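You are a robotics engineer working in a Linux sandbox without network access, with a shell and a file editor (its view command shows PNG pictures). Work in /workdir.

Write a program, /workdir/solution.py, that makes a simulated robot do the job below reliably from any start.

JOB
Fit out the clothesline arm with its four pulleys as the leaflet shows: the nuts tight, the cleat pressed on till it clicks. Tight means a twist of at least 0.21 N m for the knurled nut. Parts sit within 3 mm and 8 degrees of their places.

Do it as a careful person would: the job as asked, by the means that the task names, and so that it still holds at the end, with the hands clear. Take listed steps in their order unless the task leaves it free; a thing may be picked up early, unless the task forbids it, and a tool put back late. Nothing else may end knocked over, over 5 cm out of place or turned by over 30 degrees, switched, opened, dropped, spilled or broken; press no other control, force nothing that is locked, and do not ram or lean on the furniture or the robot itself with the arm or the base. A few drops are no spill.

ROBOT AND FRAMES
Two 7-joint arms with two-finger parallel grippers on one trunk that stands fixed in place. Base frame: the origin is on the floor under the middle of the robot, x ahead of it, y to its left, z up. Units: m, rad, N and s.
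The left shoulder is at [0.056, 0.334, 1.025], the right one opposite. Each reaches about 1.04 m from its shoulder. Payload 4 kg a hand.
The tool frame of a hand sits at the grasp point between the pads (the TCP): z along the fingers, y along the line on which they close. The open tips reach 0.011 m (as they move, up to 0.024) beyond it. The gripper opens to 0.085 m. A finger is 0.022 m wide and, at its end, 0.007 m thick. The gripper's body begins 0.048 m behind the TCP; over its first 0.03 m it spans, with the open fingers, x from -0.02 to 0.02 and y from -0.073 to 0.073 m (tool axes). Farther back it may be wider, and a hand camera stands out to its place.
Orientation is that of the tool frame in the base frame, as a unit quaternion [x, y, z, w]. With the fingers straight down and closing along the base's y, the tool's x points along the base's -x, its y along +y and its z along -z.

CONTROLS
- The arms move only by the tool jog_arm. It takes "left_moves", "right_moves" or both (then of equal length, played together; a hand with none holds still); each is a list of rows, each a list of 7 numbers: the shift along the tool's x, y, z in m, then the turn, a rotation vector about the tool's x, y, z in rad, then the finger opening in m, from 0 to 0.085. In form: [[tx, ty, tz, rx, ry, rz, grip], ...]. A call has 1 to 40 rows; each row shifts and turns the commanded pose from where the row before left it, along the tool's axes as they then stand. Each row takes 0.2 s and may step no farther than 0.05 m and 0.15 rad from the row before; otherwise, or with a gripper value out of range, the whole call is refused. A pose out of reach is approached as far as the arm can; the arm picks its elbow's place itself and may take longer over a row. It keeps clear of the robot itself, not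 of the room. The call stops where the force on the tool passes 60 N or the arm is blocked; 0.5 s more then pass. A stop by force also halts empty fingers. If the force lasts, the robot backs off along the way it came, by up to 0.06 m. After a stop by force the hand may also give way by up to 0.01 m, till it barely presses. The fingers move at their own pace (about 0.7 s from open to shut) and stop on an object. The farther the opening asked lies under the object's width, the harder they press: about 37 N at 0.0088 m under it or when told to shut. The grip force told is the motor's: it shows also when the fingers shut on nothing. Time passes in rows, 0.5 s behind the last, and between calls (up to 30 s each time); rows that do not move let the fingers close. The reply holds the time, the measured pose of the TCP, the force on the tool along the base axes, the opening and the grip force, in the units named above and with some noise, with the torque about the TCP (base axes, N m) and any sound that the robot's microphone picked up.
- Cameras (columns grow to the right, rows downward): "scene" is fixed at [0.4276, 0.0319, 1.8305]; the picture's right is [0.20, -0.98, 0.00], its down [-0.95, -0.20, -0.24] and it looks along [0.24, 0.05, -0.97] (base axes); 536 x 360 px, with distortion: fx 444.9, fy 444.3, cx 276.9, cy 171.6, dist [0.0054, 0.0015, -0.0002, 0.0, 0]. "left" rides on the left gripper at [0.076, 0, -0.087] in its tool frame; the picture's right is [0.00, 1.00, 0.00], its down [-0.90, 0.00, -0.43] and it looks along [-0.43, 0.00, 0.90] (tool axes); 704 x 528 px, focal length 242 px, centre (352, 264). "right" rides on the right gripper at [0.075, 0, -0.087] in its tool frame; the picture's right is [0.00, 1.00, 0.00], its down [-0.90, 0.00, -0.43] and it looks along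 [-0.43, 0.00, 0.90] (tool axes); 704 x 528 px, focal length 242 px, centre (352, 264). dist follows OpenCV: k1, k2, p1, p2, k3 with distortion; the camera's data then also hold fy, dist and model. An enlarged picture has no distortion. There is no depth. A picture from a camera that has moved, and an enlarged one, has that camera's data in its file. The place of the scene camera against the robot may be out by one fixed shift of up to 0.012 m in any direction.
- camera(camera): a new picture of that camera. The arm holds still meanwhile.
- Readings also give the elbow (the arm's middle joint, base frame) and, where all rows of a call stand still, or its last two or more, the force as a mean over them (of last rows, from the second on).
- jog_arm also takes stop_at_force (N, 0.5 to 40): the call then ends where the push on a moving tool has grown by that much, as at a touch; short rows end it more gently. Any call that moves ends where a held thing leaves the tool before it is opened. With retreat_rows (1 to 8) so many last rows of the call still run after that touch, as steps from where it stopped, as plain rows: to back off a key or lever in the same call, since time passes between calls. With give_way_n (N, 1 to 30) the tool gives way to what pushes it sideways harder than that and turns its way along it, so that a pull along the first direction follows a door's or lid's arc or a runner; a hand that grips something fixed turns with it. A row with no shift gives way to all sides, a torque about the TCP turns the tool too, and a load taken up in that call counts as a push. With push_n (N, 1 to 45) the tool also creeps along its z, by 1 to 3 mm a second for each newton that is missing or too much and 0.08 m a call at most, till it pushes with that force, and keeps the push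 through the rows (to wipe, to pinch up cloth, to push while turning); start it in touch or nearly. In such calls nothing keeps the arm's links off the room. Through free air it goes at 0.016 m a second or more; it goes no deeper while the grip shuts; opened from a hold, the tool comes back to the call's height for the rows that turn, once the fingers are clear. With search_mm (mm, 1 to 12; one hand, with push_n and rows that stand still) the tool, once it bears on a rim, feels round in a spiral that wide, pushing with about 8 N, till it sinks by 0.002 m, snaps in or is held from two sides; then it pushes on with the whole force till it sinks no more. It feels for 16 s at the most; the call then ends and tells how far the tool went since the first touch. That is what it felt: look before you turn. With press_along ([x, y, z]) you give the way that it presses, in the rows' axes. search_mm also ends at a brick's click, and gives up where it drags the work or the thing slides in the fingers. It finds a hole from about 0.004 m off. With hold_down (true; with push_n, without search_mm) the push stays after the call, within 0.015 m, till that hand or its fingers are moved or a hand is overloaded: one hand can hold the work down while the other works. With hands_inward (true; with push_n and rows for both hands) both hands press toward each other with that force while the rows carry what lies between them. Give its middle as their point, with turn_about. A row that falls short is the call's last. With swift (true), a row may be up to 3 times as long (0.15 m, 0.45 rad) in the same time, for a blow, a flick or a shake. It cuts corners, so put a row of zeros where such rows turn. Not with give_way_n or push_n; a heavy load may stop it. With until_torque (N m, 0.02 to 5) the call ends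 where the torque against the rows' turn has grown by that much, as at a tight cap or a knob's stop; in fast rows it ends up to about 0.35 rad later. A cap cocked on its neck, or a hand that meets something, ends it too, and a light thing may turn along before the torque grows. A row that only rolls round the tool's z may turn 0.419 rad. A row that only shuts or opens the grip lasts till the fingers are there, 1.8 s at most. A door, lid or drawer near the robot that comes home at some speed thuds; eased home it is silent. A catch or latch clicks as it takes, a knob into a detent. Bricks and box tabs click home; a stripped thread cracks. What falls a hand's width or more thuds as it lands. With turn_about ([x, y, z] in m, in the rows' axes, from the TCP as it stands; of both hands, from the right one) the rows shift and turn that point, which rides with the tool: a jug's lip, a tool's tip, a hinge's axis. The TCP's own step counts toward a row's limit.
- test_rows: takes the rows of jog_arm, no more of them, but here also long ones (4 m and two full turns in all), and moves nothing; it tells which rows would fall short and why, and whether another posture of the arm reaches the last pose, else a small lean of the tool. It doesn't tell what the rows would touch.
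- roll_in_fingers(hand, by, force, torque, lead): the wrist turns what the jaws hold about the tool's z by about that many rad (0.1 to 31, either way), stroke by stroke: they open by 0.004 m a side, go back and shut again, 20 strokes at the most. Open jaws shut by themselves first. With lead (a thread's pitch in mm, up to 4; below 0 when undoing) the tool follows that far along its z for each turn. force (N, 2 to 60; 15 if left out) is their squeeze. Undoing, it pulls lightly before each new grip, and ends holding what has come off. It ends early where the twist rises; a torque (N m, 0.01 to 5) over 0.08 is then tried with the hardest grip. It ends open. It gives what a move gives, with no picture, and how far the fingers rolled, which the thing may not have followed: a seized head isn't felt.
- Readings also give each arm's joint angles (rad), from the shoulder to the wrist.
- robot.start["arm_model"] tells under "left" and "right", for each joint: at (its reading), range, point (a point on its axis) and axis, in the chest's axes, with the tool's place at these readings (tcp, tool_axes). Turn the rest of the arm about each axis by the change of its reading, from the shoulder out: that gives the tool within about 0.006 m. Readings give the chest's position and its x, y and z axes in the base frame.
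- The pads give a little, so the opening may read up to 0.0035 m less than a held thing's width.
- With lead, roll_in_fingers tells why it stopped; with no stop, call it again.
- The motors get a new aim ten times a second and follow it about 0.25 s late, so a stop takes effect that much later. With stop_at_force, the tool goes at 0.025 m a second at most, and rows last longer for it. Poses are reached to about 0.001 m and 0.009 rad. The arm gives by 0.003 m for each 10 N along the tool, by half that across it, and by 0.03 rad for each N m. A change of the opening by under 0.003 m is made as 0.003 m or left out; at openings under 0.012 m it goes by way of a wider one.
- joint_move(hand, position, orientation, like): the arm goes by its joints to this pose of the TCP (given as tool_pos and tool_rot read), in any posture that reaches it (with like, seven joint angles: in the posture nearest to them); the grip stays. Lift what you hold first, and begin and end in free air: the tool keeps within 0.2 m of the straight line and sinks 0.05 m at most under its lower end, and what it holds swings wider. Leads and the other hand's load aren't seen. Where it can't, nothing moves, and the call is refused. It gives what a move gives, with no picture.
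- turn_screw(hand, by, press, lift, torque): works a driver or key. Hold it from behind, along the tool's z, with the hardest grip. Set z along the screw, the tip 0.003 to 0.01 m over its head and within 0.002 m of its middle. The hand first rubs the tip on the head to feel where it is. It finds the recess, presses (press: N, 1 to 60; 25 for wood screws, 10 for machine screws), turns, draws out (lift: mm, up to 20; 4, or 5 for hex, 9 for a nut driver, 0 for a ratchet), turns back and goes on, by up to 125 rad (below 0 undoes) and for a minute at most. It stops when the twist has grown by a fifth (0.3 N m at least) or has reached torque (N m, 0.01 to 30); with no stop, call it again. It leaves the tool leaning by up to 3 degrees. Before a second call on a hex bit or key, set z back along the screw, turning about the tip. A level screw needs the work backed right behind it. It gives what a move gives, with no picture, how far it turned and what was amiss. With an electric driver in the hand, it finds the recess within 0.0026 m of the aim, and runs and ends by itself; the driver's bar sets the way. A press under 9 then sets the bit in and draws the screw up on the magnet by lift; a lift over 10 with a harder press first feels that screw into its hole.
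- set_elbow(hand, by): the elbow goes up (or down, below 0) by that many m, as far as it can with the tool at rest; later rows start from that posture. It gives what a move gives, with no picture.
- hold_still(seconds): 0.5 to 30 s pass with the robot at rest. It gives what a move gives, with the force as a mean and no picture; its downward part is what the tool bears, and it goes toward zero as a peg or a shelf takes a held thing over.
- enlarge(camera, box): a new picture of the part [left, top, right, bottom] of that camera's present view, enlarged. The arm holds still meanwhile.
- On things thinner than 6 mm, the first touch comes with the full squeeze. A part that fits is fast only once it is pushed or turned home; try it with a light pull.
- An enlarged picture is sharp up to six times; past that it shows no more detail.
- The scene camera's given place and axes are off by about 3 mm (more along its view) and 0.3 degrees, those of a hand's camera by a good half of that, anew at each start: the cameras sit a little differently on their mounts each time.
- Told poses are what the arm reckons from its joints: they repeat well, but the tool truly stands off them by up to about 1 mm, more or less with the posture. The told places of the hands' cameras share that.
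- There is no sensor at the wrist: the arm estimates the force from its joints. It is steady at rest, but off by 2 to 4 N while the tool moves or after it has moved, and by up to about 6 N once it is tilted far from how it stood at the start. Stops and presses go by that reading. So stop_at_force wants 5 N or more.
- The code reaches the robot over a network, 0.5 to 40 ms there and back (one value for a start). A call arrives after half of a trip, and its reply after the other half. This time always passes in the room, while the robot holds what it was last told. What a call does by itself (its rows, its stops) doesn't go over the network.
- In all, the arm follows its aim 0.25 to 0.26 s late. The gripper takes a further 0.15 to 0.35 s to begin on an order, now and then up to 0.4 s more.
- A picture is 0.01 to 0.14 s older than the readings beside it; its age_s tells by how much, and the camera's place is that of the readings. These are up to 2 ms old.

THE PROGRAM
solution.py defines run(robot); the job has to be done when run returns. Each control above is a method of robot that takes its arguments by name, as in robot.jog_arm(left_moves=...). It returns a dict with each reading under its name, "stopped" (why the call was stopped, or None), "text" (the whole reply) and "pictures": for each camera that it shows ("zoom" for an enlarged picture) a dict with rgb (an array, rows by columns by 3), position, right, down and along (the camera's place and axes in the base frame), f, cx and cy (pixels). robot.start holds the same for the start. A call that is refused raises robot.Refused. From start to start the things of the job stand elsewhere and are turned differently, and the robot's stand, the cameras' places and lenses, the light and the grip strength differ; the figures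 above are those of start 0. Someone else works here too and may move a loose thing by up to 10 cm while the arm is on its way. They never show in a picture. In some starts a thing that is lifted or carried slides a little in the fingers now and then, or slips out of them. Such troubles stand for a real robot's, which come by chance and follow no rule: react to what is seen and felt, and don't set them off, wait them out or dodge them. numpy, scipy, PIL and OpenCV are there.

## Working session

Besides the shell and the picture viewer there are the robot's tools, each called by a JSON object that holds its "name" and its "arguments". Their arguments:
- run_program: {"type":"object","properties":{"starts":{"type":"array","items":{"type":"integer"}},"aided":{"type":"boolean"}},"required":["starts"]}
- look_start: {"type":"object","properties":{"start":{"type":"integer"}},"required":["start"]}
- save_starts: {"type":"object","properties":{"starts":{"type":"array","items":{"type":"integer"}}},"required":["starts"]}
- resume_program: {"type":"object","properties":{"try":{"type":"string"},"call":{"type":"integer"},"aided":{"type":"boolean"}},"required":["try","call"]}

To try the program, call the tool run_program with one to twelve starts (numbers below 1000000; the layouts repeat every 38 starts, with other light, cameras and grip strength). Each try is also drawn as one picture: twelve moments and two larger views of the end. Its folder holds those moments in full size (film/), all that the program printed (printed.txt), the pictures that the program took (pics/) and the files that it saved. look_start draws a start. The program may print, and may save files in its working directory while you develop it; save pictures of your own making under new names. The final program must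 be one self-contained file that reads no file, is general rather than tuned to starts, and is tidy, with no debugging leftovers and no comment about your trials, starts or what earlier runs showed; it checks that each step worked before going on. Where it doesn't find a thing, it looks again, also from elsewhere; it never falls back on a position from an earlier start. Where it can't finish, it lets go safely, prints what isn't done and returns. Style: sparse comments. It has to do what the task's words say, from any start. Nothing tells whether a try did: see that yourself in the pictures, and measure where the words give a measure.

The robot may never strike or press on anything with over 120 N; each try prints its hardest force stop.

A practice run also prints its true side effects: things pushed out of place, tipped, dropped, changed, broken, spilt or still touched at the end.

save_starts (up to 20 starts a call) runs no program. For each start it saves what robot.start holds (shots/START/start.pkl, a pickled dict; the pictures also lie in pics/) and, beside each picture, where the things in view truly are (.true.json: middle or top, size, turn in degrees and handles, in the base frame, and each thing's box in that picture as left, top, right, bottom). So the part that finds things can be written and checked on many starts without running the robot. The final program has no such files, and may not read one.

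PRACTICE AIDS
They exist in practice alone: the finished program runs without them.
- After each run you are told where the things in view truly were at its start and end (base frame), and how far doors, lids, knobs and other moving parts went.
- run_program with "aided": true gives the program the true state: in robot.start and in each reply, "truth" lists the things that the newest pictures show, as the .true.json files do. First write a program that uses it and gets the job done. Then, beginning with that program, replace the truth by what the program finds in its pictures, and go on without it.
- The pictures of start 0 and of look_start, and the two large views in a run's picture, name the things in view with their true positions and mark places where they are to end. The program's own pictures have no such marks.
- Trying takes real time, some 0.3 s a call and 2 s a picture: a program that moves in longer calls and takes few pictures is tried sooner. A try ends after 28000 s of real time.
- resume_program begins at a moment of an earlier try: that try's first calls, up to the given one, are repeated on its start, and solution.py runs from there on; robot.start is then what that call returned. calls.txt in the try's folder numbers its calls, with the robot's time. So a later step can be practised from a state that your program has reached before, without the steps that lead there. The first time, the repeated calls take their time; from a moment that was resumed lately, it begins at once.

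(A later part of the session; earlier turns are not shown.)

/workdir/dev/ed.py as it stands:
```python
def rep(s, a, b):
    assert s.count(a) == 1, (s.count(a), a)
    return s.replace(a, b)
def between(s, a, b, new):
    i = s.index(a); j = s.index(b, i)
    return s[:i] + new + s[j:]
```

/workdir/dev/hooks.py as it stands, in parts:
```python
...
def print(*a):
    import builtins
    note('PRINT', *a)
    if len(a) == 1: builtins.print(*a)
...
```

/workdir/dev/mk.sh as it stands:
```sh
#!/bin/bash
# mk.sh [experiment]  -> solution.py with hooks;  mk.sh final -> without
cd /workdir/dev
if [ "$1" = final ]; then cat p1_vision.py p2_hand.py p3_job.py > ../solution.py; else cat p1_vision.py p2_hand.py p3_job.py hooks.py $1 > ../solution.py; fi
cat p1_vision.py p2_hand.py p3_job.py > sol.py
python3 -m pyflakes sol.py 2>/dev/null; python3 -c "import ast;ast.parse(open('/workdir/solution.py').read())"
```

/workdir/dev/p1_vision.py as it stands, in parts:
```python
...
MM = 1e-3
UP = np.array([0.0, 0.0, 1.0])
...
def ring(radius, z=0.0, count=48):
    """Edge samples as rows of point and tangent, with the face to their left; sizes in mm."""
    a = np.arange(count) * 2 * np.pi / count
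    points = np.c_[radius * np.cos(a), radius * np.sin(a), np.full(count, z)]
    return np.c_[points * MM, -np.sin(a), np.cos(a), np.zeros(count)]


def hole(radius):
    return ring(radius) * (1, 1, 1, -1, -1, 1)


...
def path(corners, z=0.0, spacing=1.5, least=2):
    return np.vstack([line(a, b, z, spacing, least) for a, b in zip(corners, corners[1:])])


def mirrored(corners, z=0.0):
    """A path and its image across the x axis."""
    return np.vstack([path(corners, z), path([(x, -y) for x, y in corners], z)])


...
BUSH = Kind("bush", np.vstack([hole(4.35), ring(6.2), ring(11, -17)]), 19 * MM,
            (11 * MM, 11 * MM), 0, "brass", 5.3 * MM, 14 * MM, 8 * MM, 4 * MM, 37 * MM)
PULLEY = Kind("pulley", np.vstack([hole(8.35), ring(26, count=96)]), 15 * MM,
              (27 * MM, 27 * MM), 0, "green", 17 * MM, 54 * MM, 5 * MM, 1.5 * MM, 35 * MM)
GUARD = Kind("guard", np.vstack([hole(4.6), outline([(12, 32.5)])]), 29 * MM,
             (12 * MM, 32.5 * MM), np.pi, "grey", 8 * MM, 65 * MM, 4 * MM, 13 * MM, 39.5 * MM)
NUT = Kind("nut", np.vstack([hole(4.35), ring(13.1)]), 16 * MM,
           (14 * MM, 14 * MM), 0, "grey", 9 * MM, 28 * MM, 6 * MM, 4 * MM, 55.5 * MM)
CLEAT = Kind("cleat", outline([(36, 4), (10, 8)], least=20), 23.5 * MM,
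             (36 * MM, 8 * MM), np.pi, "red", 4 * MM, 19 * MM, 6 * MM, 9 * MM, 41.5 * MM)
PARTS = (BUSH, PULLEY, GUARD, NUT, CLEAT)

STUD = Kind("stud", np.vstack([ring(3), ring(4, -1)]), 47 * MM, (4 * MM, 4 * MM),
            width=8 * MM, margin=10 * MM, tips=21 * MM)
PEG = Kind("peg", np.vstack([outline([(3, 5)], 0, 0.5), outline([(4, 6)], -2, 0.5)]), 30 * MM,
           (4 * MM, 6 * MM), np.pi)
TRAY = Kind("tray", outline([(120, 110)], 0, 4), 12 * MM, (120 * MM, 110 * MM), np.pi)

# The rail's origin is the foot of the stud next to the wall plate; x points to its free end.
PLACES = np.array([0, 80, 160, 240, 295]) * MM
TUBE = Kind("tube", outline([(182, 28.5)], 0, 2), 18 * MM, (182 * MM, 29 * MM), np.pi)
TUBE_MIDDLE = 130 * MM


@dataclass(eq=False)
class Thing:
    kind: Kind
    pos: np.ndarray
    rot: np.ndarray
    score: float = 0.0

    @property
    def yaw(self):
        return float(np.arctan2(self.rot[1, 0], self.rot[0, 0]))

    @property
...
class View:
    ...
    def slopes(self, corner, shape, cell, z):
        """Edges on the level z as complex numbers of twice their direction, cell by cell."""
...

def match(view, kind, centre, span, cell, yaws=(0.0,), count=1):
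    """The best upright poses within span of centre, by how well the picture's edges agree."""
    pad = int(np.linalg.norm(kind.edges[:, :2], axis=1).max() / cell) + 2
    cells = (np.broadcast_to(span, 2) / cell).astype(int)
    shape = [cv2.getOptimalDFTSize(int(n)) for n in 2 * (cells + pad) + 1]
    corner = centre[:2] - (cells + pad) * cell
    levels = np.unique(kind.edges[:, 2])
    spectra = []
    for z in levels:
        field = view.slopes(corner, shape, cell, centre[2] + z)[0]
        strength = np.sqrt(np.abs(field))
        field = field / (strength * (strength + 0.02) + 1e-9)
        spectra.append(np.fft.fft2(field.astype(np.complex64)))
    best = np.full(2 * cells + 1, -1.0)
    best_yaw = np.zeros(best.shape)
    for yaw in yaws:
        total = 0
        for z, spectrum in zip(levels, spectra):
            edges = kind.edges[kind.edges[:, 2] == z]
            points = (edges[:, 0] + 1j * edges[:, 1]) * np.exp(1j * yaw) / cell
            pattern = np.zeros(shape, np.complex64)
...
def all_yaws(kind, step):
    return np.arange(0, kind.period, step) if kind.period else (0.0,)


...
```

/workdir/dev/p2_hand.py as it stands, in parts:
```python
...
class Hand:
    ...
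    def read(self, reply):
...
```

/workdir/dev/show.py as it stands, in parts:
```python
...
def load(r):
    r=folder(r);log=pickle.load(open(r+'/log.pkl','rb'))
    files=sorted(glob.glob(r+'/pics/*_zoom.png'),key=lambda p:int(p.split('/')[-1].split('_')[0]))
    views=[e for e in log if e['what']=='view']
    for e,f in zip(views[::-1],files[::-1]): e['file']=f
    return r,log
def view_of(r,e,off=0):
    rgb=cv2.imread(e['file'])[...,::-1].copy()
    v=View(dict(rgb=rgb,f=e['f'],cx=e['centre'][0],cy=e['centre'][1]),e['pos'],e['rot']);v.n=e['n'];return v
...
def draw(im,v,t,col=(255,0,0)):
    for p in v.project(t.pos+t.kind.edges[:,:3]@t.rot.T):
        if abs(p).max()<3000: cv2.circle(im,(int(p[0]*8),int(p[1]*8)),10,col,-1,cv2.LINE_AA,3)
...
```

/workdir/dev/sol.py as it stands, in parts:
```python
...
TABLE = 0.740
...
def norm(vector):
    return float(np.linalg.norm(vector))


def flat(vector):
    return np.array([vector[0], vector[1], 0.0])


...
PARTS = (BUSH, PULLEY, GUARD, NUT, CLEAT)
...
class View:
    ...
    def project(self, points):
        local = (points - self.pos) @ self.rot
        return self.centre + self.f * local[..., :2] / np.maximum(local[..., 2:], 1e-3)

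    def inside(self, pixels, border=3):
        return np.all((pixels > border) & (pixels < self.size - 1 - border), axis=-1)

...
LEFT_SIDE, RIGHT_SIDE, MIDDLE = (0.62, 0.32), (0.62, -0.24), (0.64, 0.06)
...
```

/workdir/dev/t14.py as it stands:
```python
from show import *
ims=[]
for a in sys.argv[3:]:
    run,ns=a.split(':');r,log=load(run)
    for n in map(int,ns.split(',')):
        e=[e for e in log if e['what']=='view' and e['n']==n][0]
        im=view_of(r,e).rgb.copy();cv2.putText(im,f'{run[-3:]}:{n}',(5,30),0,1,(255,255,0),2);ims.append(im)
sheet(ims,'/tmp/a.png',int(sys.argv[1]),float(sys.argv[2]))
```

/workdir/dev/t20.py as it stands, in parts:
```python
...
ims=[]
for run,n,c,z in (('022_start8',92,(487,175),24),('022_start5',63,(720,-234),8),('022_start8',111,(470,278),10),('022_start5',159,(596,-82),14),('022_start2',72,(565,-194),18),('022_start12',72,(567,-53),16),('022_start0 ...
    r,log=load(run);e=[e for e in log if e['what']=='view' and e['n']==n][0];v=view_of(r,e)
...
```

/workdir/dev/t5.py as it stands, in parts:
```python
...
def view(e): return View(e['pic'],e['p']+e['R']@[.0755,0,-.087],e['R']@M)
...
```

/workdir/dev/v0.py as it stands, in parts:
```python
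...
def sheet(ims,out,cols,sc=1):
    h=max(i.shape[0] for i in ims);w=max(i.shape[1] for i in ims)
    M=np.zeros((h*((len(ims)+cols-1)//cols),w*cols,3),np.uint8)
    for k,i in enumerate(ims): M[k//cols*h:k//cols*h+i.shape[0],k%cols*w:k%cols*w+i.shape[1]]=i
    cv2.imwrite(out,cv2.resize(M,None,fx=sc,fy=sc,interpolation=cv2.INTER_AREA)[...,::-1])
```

View /tmp/a.png

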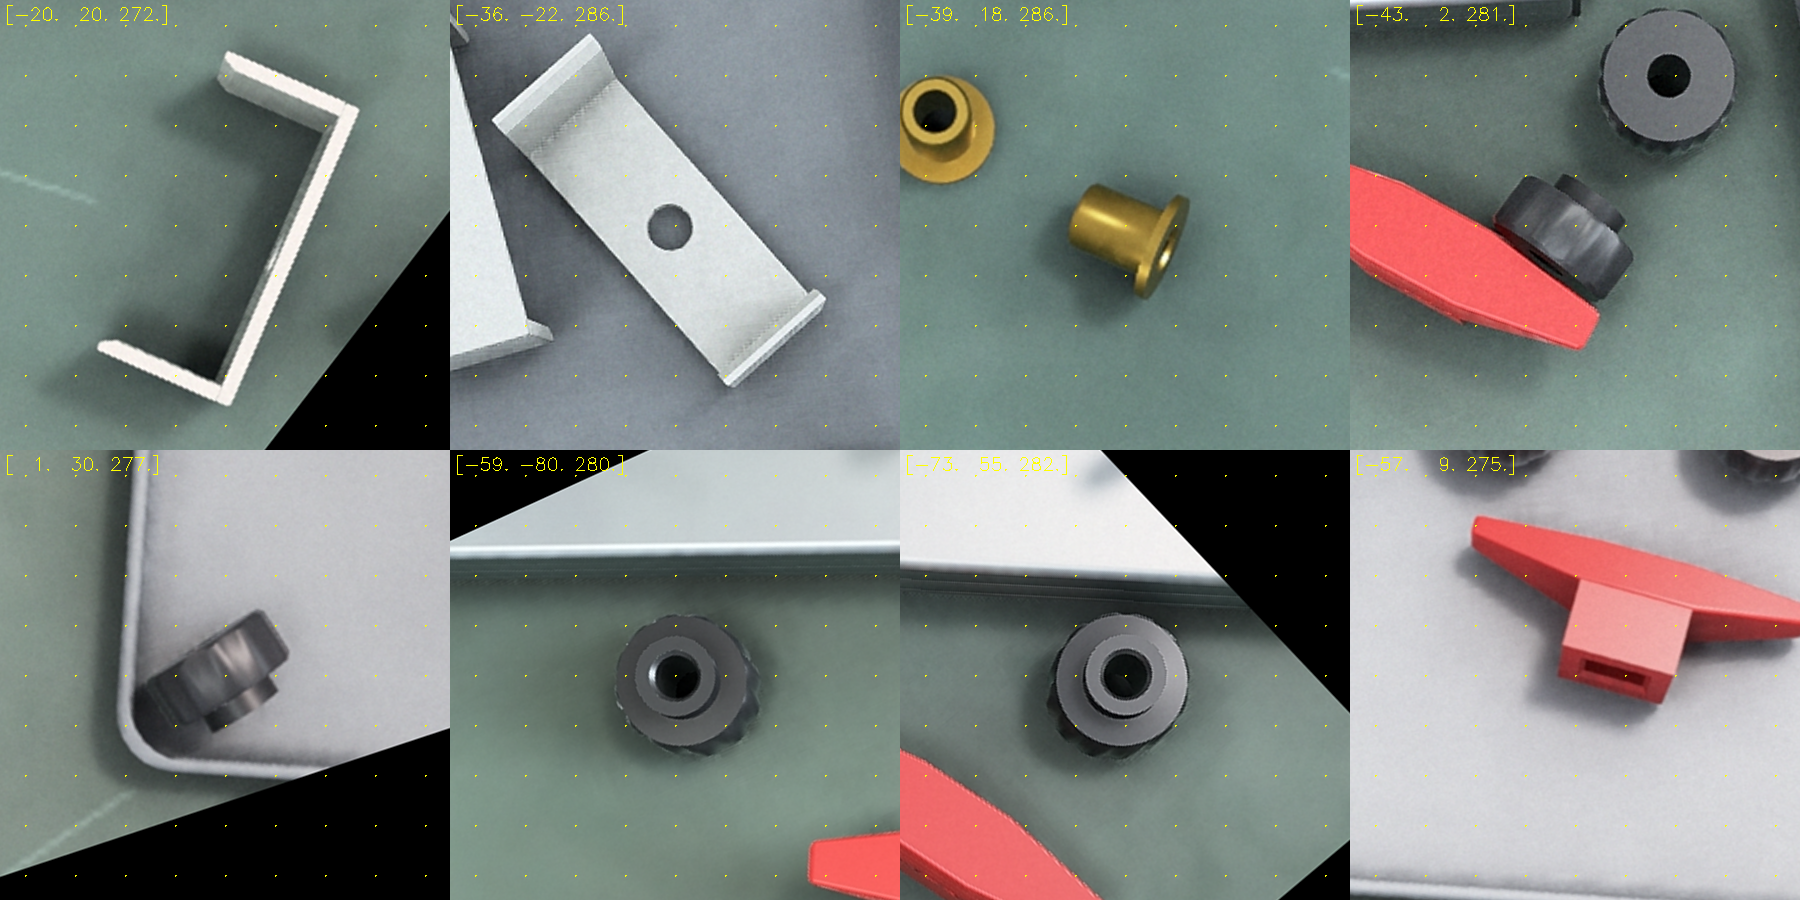

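```bash
cd /workdir/dev; python3 - <<'E'
from show import *
for run in ('024_start4','025_start0','026_start2','027_start8'):
    r,log=load(run); print(run,[e['n'] for e in log if e['what']=='view'])
E
python3 t14.py 4 0.6 024_start4:10,15,19,24,28,33,37 025_start0:9,14,20,26,31,35,40
```

```text
024_start4 [3, 5, 8, 10, 12, 15, 17, 19, 21, 24, 26, 28, 30, 33, 35, 37, 39]
025_start0 [2, 4, 7, 9, 11, 14, 16, 20, 22, 26, 28, 31, 33, 35, 37, 40, 42]
026_start2 [2, 4, 8]
027_start8 [2, 4, 7]
```

View /tmp/a.png

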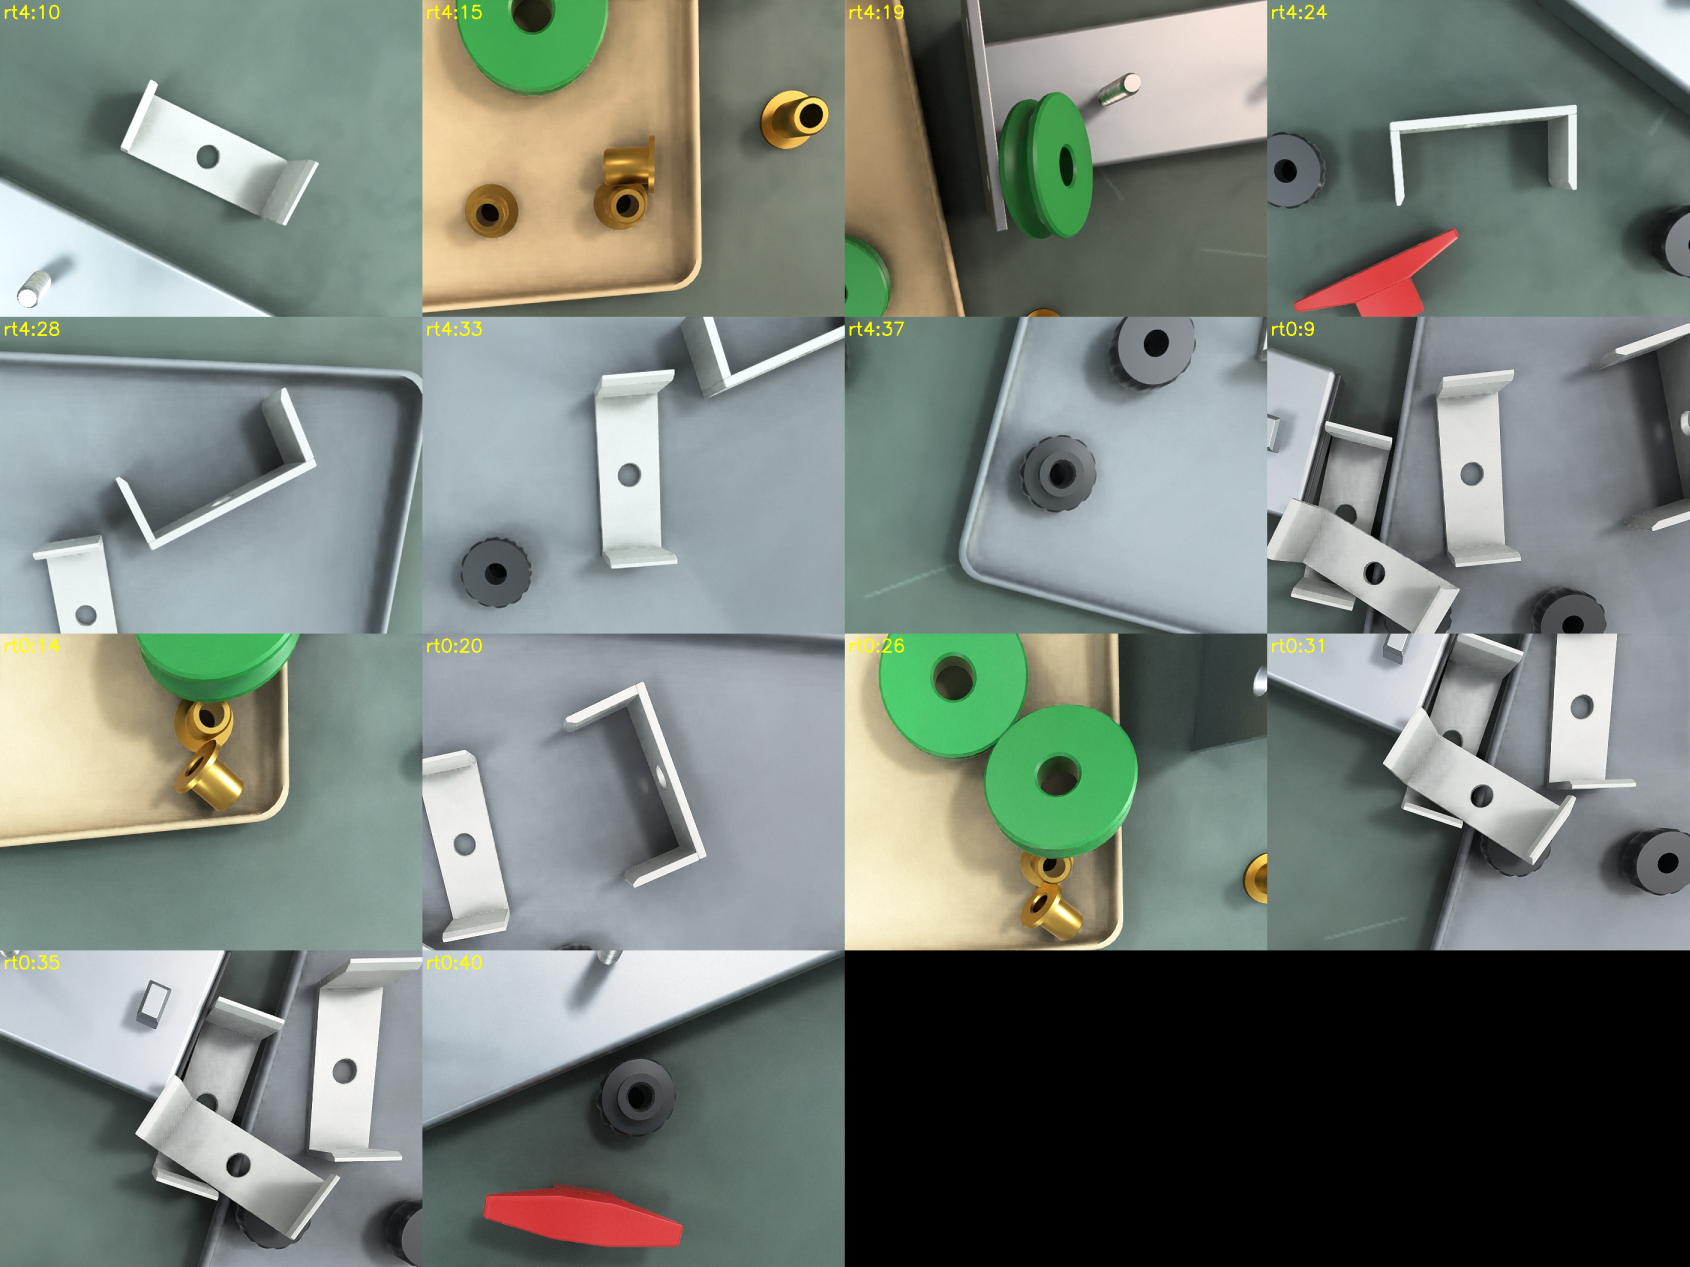

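```bash
cd /workdir/dev; python3 - <<'E'
from ed import *
s=open('p1_vision.py').read()
s=rep(s,'''PARTS = (BUSH, PULLEY, GUARD, NUT, CLEAT)
''','''PARTS = (BUSH, PULLEY, GUARD, NUT, CLEAT)


def lying(kind, edges, height, half, width, period=2 * np.pi):
    return replace(kind, edges=np.vstack(edges), height=height * MM, half=(half[0] * MM, half[1] * MM),
                   width=width * MM, period=period, tips=2 * MM)


# How a part may lie after a fall: on its side, with its top toward x, or on its back.
FALLEN = {
    BUSH: [lying(BUSH, [mirrored([(-10, 11), (-8, 11), (-8, 7), (8, 7)], -12), path([(8, 5), (8, -5)], -11),
                        path([(-9, 8), (-9, -8)], -3)], 21, (10, 11), 14)],
    PULLEY: [],
    GUARD: [lying(GUARD, [mirrored([(14.5, 0), (14.5, 32.5), (-14.5, 32.5), (-14.5, 30), (12, 30), (12, 0)])],
                  24, (14.5, 32.5), 65),
            lying(GUARD, [hole(4.6) - (0, 0, 26.5 * MM, 0, 0, 0), mirrored([(12, 0), (12, 30)], -26.5),
                          mirrored([(-12, 0), (-12, 30)], -26.5), mirrored([(-12, 30), (12, 30)]),
                          mirrored([(-12, 32.5), (12, 32.5)])], 29, (12, 32.5), 65, np.pi)],
    NUT: [lying(NUT, [mirrored([(8, 14), (-4, 14), (-4, 8), (-8, 8)], -14), mirrored([(8, 0), (8, 11)], -3),
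                      mirrored([(-4, 0), (-4, 11)], -3)], 28, (8, 14), 28),
          lying(NUT, [hole(5.2), ring(8), ring(13.1, -4)], 16, (14, 14), 28, 0)],
    CLEAT: [lying(CLEAT, [mirrored([(-11.75, 0), (-11.75, 11), (3, 11)]),
                          mirrored([(3, 11), (7.75, 36), (11.75, 36), (11.75, 0)], -3.5)], 19, (11.75, 36), 72)],
}
''')
s=rep(s,'''def match(view, kind, centre, span, cell, yaws=(0.0,), count=1):
    """The best upright poses within span of centre, by how well the picture's edges agree."""''',
'''def match(views, kind, centre, span, cell, yaws=(0.0,), count=1):
    """The best level poses within span of centre, by how well the pictures' edges agree."""''')
s=rep(s,'''        field = view.slopes(corner, shape, cell, centre[2] + z)[0]
        strength = np.sqrt(np.abs(field))
        field = field / (strength * (strength + 0.02) + 1e-9)
''','''        fields = np.array([view.slopes(corner, shape, cell, centre[2] + z)[0] for view in views])
        strength = np.sqrt(np.abs(fields))
        field = np.mean(fields / (strength * (strength + 0.02) + 1e-9), axis=0)
''')
s=s.replace('match(view,','match([view],')
open('p1_vision.py','w').write(s)
for f in ('p2_hand.py','p3_job.py'):
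    s=open(f).read().replace('match(view,','match([view],');open(f,'w').write(s)
E
./mk.sh
cat > t21.py <<'E'
from show import *
import time
D={'024_start4':[(GUARD,(747,-21),0,[10,12]),(BUSH,(566,287),4,[15,17]),(PULLEY,(661,213),0,[19,21]),(GUARD,(589,-18),0,[24,26]),(GUARD,(735,-324),4,[28,30]),(GUARD,(676,-276),4,[33,35]),(NUT,(585,-207),4,[37,39])],
'025_start0':[(GUARD,(700,-165),4,[9,11]),(BUSH,(603,321),4,[14,16]),(GUARD,(731,-227),4,[20,22]),(PULLEY,(656,323),4,[26,28]),(GUARD,(654,-132),0,[31,33]),(GUARD,(670,-119),0,[35,37]),(NUT,(654,55),0,[40,42])],
'022_start8':[(GUARD,(487,175),0,[92]),(BUSH,(470,278),0,[111])],'022_start5':[(NUT,(596,-82),0,[159])],'022_start2':[(NUT,(565,-194),4,[72]),(CLEAT,(585,-275),4,[54])],'022_start12':[(NUT,(567,-53),0,[72])]}
ims=[]
for run,items in D.items():
    r,log=load(run)
    for kind,c,fl,ns in items:
        vs=[view_of(r,[e for e in log if e['what']=='view' and e['n']==n][0]) for n in ns]
        t0=time.time();res=[]
        for i,k in enumerate([kind]+FALLEN[kind]):
            f=[match(vs,k,np.array([*c,740+fl+dz])*MM+k.height*UP,15*MM,0.5*MM,all_yaws(k,0.05))[0] for dz in (0,4,8,12,18)]
            res+=f
            print(run,kind.name,c,i,[round(t.score,2) for t in f],(max(f,key=lambda t:t.score).pos*1e3).round(),round(time.time()-t0,1))
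        b=max(res,key=lambda t:t.score);im=vs[0].rgb.copy();draw(im,vs[0],b);cv2.putText(im,f'{b.score:.2f}',(5,30),0,1,(255,255,0),2);ims.append(im)
sheet(ims,'/tmp/a.png',5,0.55)
E
python3 t21.py
```

```text
024_start4 guard (747, -21) 0 [0.4, 0.36, 0.35, 0.31, 0.28] [747. -20. 769.] 0.4
024_start4 guard (747, -21) 1 [0.44, 0.43, 0.45, 0.39, 0.33] [748. -21. 772.] 1.1
024_start4 guard (747, -21) 2 [0.79, 0.8, 0.65, 0.53, 0.43] [748. -21. 773.] 1.7
024_start4 bush (566, 287) 0 [0.44, 0.42, 0.33, 0.29, 0.3] [551. 291. 763.] 0.1
024_start4 bush (566, 287) 1 [0.47, 0.43, 0.36, 0.33, 0.28] [564. 290. 765.] 0.6
024_start4 pulley (661, 213) 0 [0.19, 0.2, 0.2, 0.22, 0.25] [659. 212. 773.] 0.1
024_start4 guard (589, -18) 0 [0.32, 0.33, 0.33, 0.33, 0.29] [587. -16. 773.] 0.3
024_start4 guard (589, -18) 1 [0.8, 0.65, 0.69, 0.56, 0.56] [589. -18. 764.] 1.0
024_start4 guard (589, -18) 2 [0.33, 0.39, 0.32, 0.34, 0.34] [589. -19. 773.] 1.6
024_start4 guard (735, -324) 0 [0.32, 0.27, 0.32, 0.33, 0.23] [ 735. -324.  785.] 0.3
024_start4 guard (735, -324) 1 [0.8, 0.6, 0.57, 0.51, 0.46] [ 736. -324.  768.] 0.9
024_start4 guard (735, -324) 2 [0.37, 0.44, 0.33, 0.31, 0.34] [ 737. -323.  777.] 1.6
024_start4 guard (676, -276) 0 [0.37, 0.28, 0.2, 0.2, 0.18] [ 676. -272.  773.] 0.4
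024_start4 guard (676, -276) 1 [0.41, 0.42, 0.4, 0.38, 0.31] [ 676. -274.  772.] 1.0
024_start4 guard (676, -276) 2 [0.78, 0.61, 0.46, 0.39, 0.33] [ 676. -276.  773.] 1.7
024_start4 nut (585, -207) 0 [0.65, 0.54, 0.43, 0.39, 0.39] [ 585. -208.  760.] 0.0
024_start4 nut (585, -207) 1 [0.24, 0.24, 0.24, 0.26, 0.22] [ 584. -196.  784.] 0.5
024_start4 nut (585, -207) 2 [0.61, 0.55, 0.41, 0.38, 0.31] [ 585. -208.  760.] 0.6
025_start0 guard (700, -165) 0 [0.35, 0.25, 0.21, 0.21, 0.18] [ 700. -160.  773.] 0.3
025_start0 guard (700, -165) 1 [0.43, 0.41, 0.41, 0.39, 0.36] [ 701. -167.  768.] 1.0
025_start0 guard (700, -165) 2 [0.67, 0.47, 0.4, 0.36, 0.28] [ 700. -165.  773.] 1.6
025_start0 bush (603, 321) 0 [0.2, 0.2, 0.19, 0.2, 0.2] [602. 326. 775.] 0.1
025_start0 bush (603, 321) 1 [0.45, 0.48, 0.49, 0.4, 0.37] [605. 321. 773.] 0.6
025_start0 guard (731, -227) 0 [0.34, 0.27, 0.22, 0.21, 0.22] [ 732. -227.  773.] 0.4
025_start0 guard (731, -227) 1 [0.69, 0.52, 0.44, 0.42, 0.4] [ 731. -226.  768.] 1.0
025_start0 guard (731, -227) 2 [0.32, 0.36, 0.33, 0.3, 0.32] [ 734. -229.  777.] 1.6
025_start0 pulley (656, 323) 0 [0.36, 0.4, 0.41, 0.44, 0.43] [660. 322. 771.] 0.1
025_start0 guard (654, -132) 0 [0.48, 0.39, 0.31, 0.28, 0.23] [ 654. -134.  769.] 0.4
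025_start0 guard (654, -132) 1 [0.39, 0.37, 0.41, 0.32, 0.3] [ 669. -120.  772.] 1.0
025_start0 guard (654, -132) 2 [0.33, 0.36, 0.44, 0.48, 0.53] [ 654. -136.  787.] 1.8
025_start0 guard (670, -119) 0 [0.46, 0.38, 0.32, 0.28, 0.21] [ 655. -132.  769.] 0.4
025_start0 guard (670, -119) 1 [0.49, 0.44, 0.4, 0.36, 0.31] [ 672. -116.  764.] 1.1
025_start0 guard (670, -119) 2 [0.52, 0.4, 0.35, 0.33, 0.33] [ 672. -118.  769.] 1.9
025_start0 nut (654, 55) 0 [0.7, 0.56, 0.41, 0.38, 0.35] [658.  52. 756.] 0.0
025_start0 nut (654, 55) 1 [0.24, 0.25, 0.27, 0.24, 0.21] [668.  63. 776.] 0.5
025_start0 nut (654, 55) 2 [0.61, 0.63, 0.43, 0.39, 0.28] [658.  52. 760.] 0.6
022_start8 guard (487, 175) 0 [0.4, 0.34, 0.35, 0.36, 0.35] [487. 177. 769.] 0.4
022_start8 guard (487, 175) 1 [0.86, 0.78, 0.75, 0.76, 0.68] [486. 175. 764.] 1.1
022_start8 guard (487, 175) 2 [0.4, 0.45, 0.46, 0.4, 0.41] [487. 176. 777.] 1.6
022_start8 bush (470, 278) 0 [0.24, 0.24, 0.23, 0.25, 0.25] [466. 280. 777.] 0.0
022_start8 bush (470, 278) 1 [0.63, 0.64, 0.63, 0.59, 0.55] [470. 280. 765.] 0.6
022_start5 nut (596, -82) 0 [0.32, 0.34, 0.34, 0.37, 0.36] [591. -80. 768.] 0.0
022_start5 nut (596, -82) 1 [0.58, 0.52, 0.5, 0.57, 0.62] [588. -79. 786.] 0.5
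022_start5 nut (596, -82) 2 [0.26, 0.25, 0.26, 0.27, 0.29] [591. -80. 774.] 0.5
022_start2 nut (565, -194) 0 [0.27, 0.27, 0.3, 0.29, 0.3] [ 562. -187.  778.] 0.0
022_start2 nut (565, -194) 1 [0.59, 0.57, 0.55, 0.51, 0.42] [ 568. -191.  772.] 0.5
022_start2 nut (565, -194) 2 [0.32, 0.32, 0.33, 0.33, 0.33] [ 556. -180.  772.] 0.5
022_start2 cleat (585, -275) 0 [0.39, 0.38, 0.37, 0.37, 0.37] [ 599. -289.  768.] 0.3
022_start2 cleat (585, -275) 1 [0.69, 0.66, 0.64, 0.61, 0.58] [ 598. -286.  763.] 1.3
022_start12 nut (567, -53) 0 [0.67, 0.64, 0.64, 0.6, 0.59] [566. -54. 756.] 0.0
022_start12 nut (567, -53) 1 [0.27, 0.28, 0.28, 0.26, 0.28] [567. -62. 776.] 0.4
022_start12 nut (567, -53) 2 [0.66, 0.66, 0.61, 0.58, 0.51] [567. -53. 756.] 0.5
```

View /tmp/a.png

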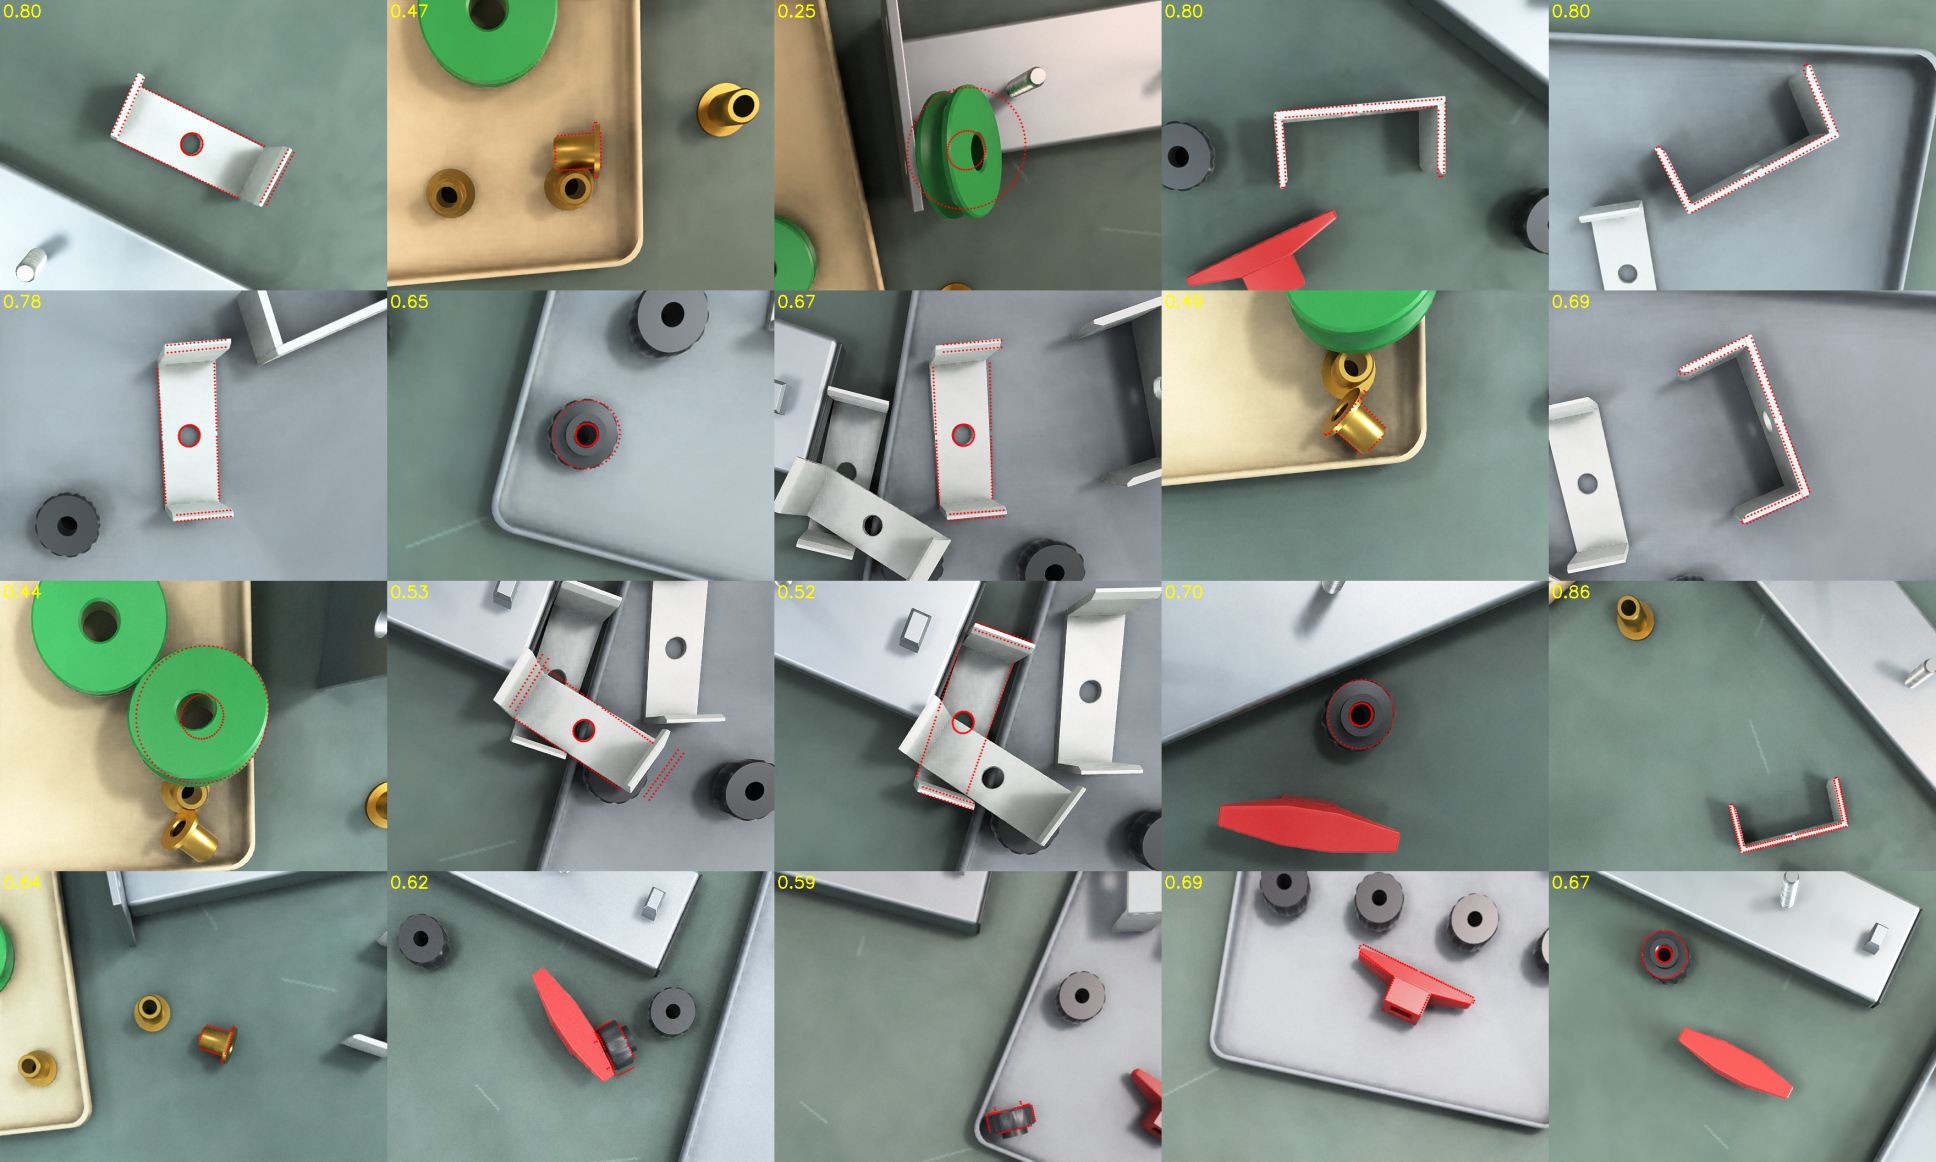

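```bash
cd /workdir/dev; cat > t22.py <<'E'
from show import *
import time
D={'024_start4':([3,5,8],[(GUARD,(747,-21)),(BUSH,(566,287)),(GUARD,(589,-18)),(GUARD,(735,-324)),(GUARD,(676,-276)),(NUT,(585,-207)),(PULLEY,(661,213))]),
'025_start0':([2,4,7],[(GUARD,(700,-165)),(BUSH,(603,321)),(GUARD,(731,-227)),(GUARD,(654,-132)),(GUARD,(670,-119)),(NUT,(654,55)),(PULLEY,(656,323))]),
'026_start2':([2,4,8],[(NUT,(565,-194)),(CLEAT,(598,-286))]),'027_start8':([2,4,7],[(GUARD,(487,175)),(GUARD,(600,-217)),(GUARD,(585,-46)),(BUSH,(470,278))])}
ims=[]
for run,(ns,items) in D.items():
    r,log=load(run)
    for n,st in zip(ns,(LEFT_SIDE,MIDDLE,RIGHT_SIDE)):
        v=view_of(r,[e for e in log if e['what']=='view' and e['n']==n][0]);im=v.rgb.copy()
        for kind in PARTS:
            t0=time.time();c=[]
            for i,k in enumerate([kind]+FALLEN[kind]):
                c+=[(t,i) for t in match([v],k,np.array([*st,TABLE+2*MM+k.height]),(0.25,0.37),MM,all_yaws(k,0.1),count=6)]
            c.sort(key=lambda a:-a[0].score);u=[]
            for t,i in c:
                if all(norm(flat(t.pos-o.pos))>0.02 for o,_ in u):u.append((t,i))
            tr=[p for k,p in items if k is kind and v.inside(v.project(np.array([*p,750])*MM),15)]
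            if tr: print(run,n,kind.name,len(tr),' '.join(f"{'*' if any(norm(t.pos[:2]*1e3-p)<15 for p in tr) else ''}{i}:{t.score:.2f}" for t,i in u[:9]),round(time.time()-t0,1))
            if tr:
                for t,i in u[:5]: draw(im,v,t,{BUSH:(255,0,255),GUARD:(255,0,0),NUT:(0,255,255)}.get(kind,(0,0,255)))
        ims.append(im)
sheet(ims,'/tmp/a.png',3,0.8)
E
python3 t22.py
```

```text
024_start4 3 bush 1 0:0.76 0:0.74 0:0.74 0:0.52 0:0.50 1:0.46 1:0.45 1:0.45 1:0.44 3.0
024_start4 3 pulley 1 0:0.78 0:0.77 0:0.75 0:0.37 0:0.24 0:0.24 0.1
024_start4 5 bush 1 0:0.76 0:0.68 0:0.62 0:0.57 0:0.56 0:0.54 1:0.48 1:0.46 1:0.44 2.5
024_start4 5 pulley 1 0:0.78 *0:0.51 0:0.37 0:0.29 0:0.28 0:0.23 0.1
024_start4 5 guard 2 *1:0.82 *2:0.81 1:0.59 1:0.57 1:0.55 1:0.53 0:0.45 2:0.42 0:0.42 3.6
024_start4 5 nut 1 0:0.80 0:0.78 *0:0.70 0:0.64 1:0.63 0:0.57 0:0.56 2:0.50 2:0.50 2.3
024_start4 8 guard 4 *1:0.78 *1:0.76 *2:0.73 0:0.71 *2:0.67 1:0.61 1:0.58 1:0.54 2:0.39 3.2
024_start4 8 nut 1 0:0.81 *0:0.77 0:0.68 0:0.67 0:0.60 0:0.56 1:0.51 1:0.49 1:0.49 2.6
025_start0 2 bush 1 0:0.77 0:0.76 0:0.65 0:0.64 1:0.49 1:0.48 1:0.47 0:0.47 *1:0.47 4.0
025_start0 2 pulley 1 0:0.80 0:0.80 0:0.79 *0:0.46 0:0.31 0:0.30 0.1
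025_start0 2 nut 1 *2:0.83 0:0.55 2:0.54 1:0.50 0:0.50 2:0.48 2:0.47 2:0.47 1:0.44 2.0
025_start0 4 bush 1 0:0.78 0:0.77 0:0.63 *1:0.59 0:0.59 0:0.53 0:0.53 1:0.50 1:0.50 2.3
025_start0 4 pulley 1 *0:0.35 0:0.32 0:0.32 0:0.26 0:0.26 0:0.25 0.1
025_start0 4 guard 4 *2:0.69 *0:0.66 1:0.57 1:0.57 *1:0.56 1:0.55 1:0.53 0:0.42 0:0.39 3.1
025_start0 4 nut 1 0:0.81 *0:0.77 0:0.55 0:0.54 2:0.54 1:0.54 0:0.53 1:0.51 1:0.51 2.4
025_start0 7 guard 4 *1:0.82 *2:0.65 1:0.53 1:0.53 1:0.49 *0:0.47 0:0.42 *0:0.38 0:0.37 4.0
025_start0 7 nut 1 0:0.80 0:0.77 *2:0.62 0:0.55 1:0.52 1:0.50 1:0.47 1:0.46 0:0.44 2.2
026_start2 4 nut 1 0:0.76 0:0.58 2:0.55 2:0.55 2:0.52 2:0.49 0:0.48 1:0.48 1:0.47 2.2
026_start2 8 nut 1 0:0.72 0:0.72 0:0.65 1:0.63 0:0.58 0:0.57 1:0.55 1:0.53 1:0.51 2.1
026_start2 8 cleat 1 *1:0.74 0:0.55 1:0.54 1:0.53 1:0.53 0:0.46 0:0.44 0:0.43 4.3
027_start8 2 bush 1 0:0.75 0:0.75 0:0.59 1:0.54 1:0.52 1:0.52 1:0.50 0:0.48 1:0.48 2.9
027_start8 2 guard 1 *1:0.85 1:0.79 1:0.58 1:0.56 1:0.54 1:0.53 2:0.40 0:0.39 0:0.38 3.9
027_start8 4 bush 1 0:0.64 *1:0.58 1:0.54 0:0.54 1:0.53 0:0.51 0:0.51 1:0.50 1:0.48 3.0
027_start8 4 guard 3 1:0.83 *1:0.82 *1:0.72 1:0.61 0:0.53 *1:0.52 1:0.51 *0:0.47 0:0.40 3.8
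027_start8 7 guard 2 *1:0.83 *1:0.77 1:0.76 1:0.58 0:0.54 1:0.53 0:0.37 0:0.35 2:0.31 2.6
```

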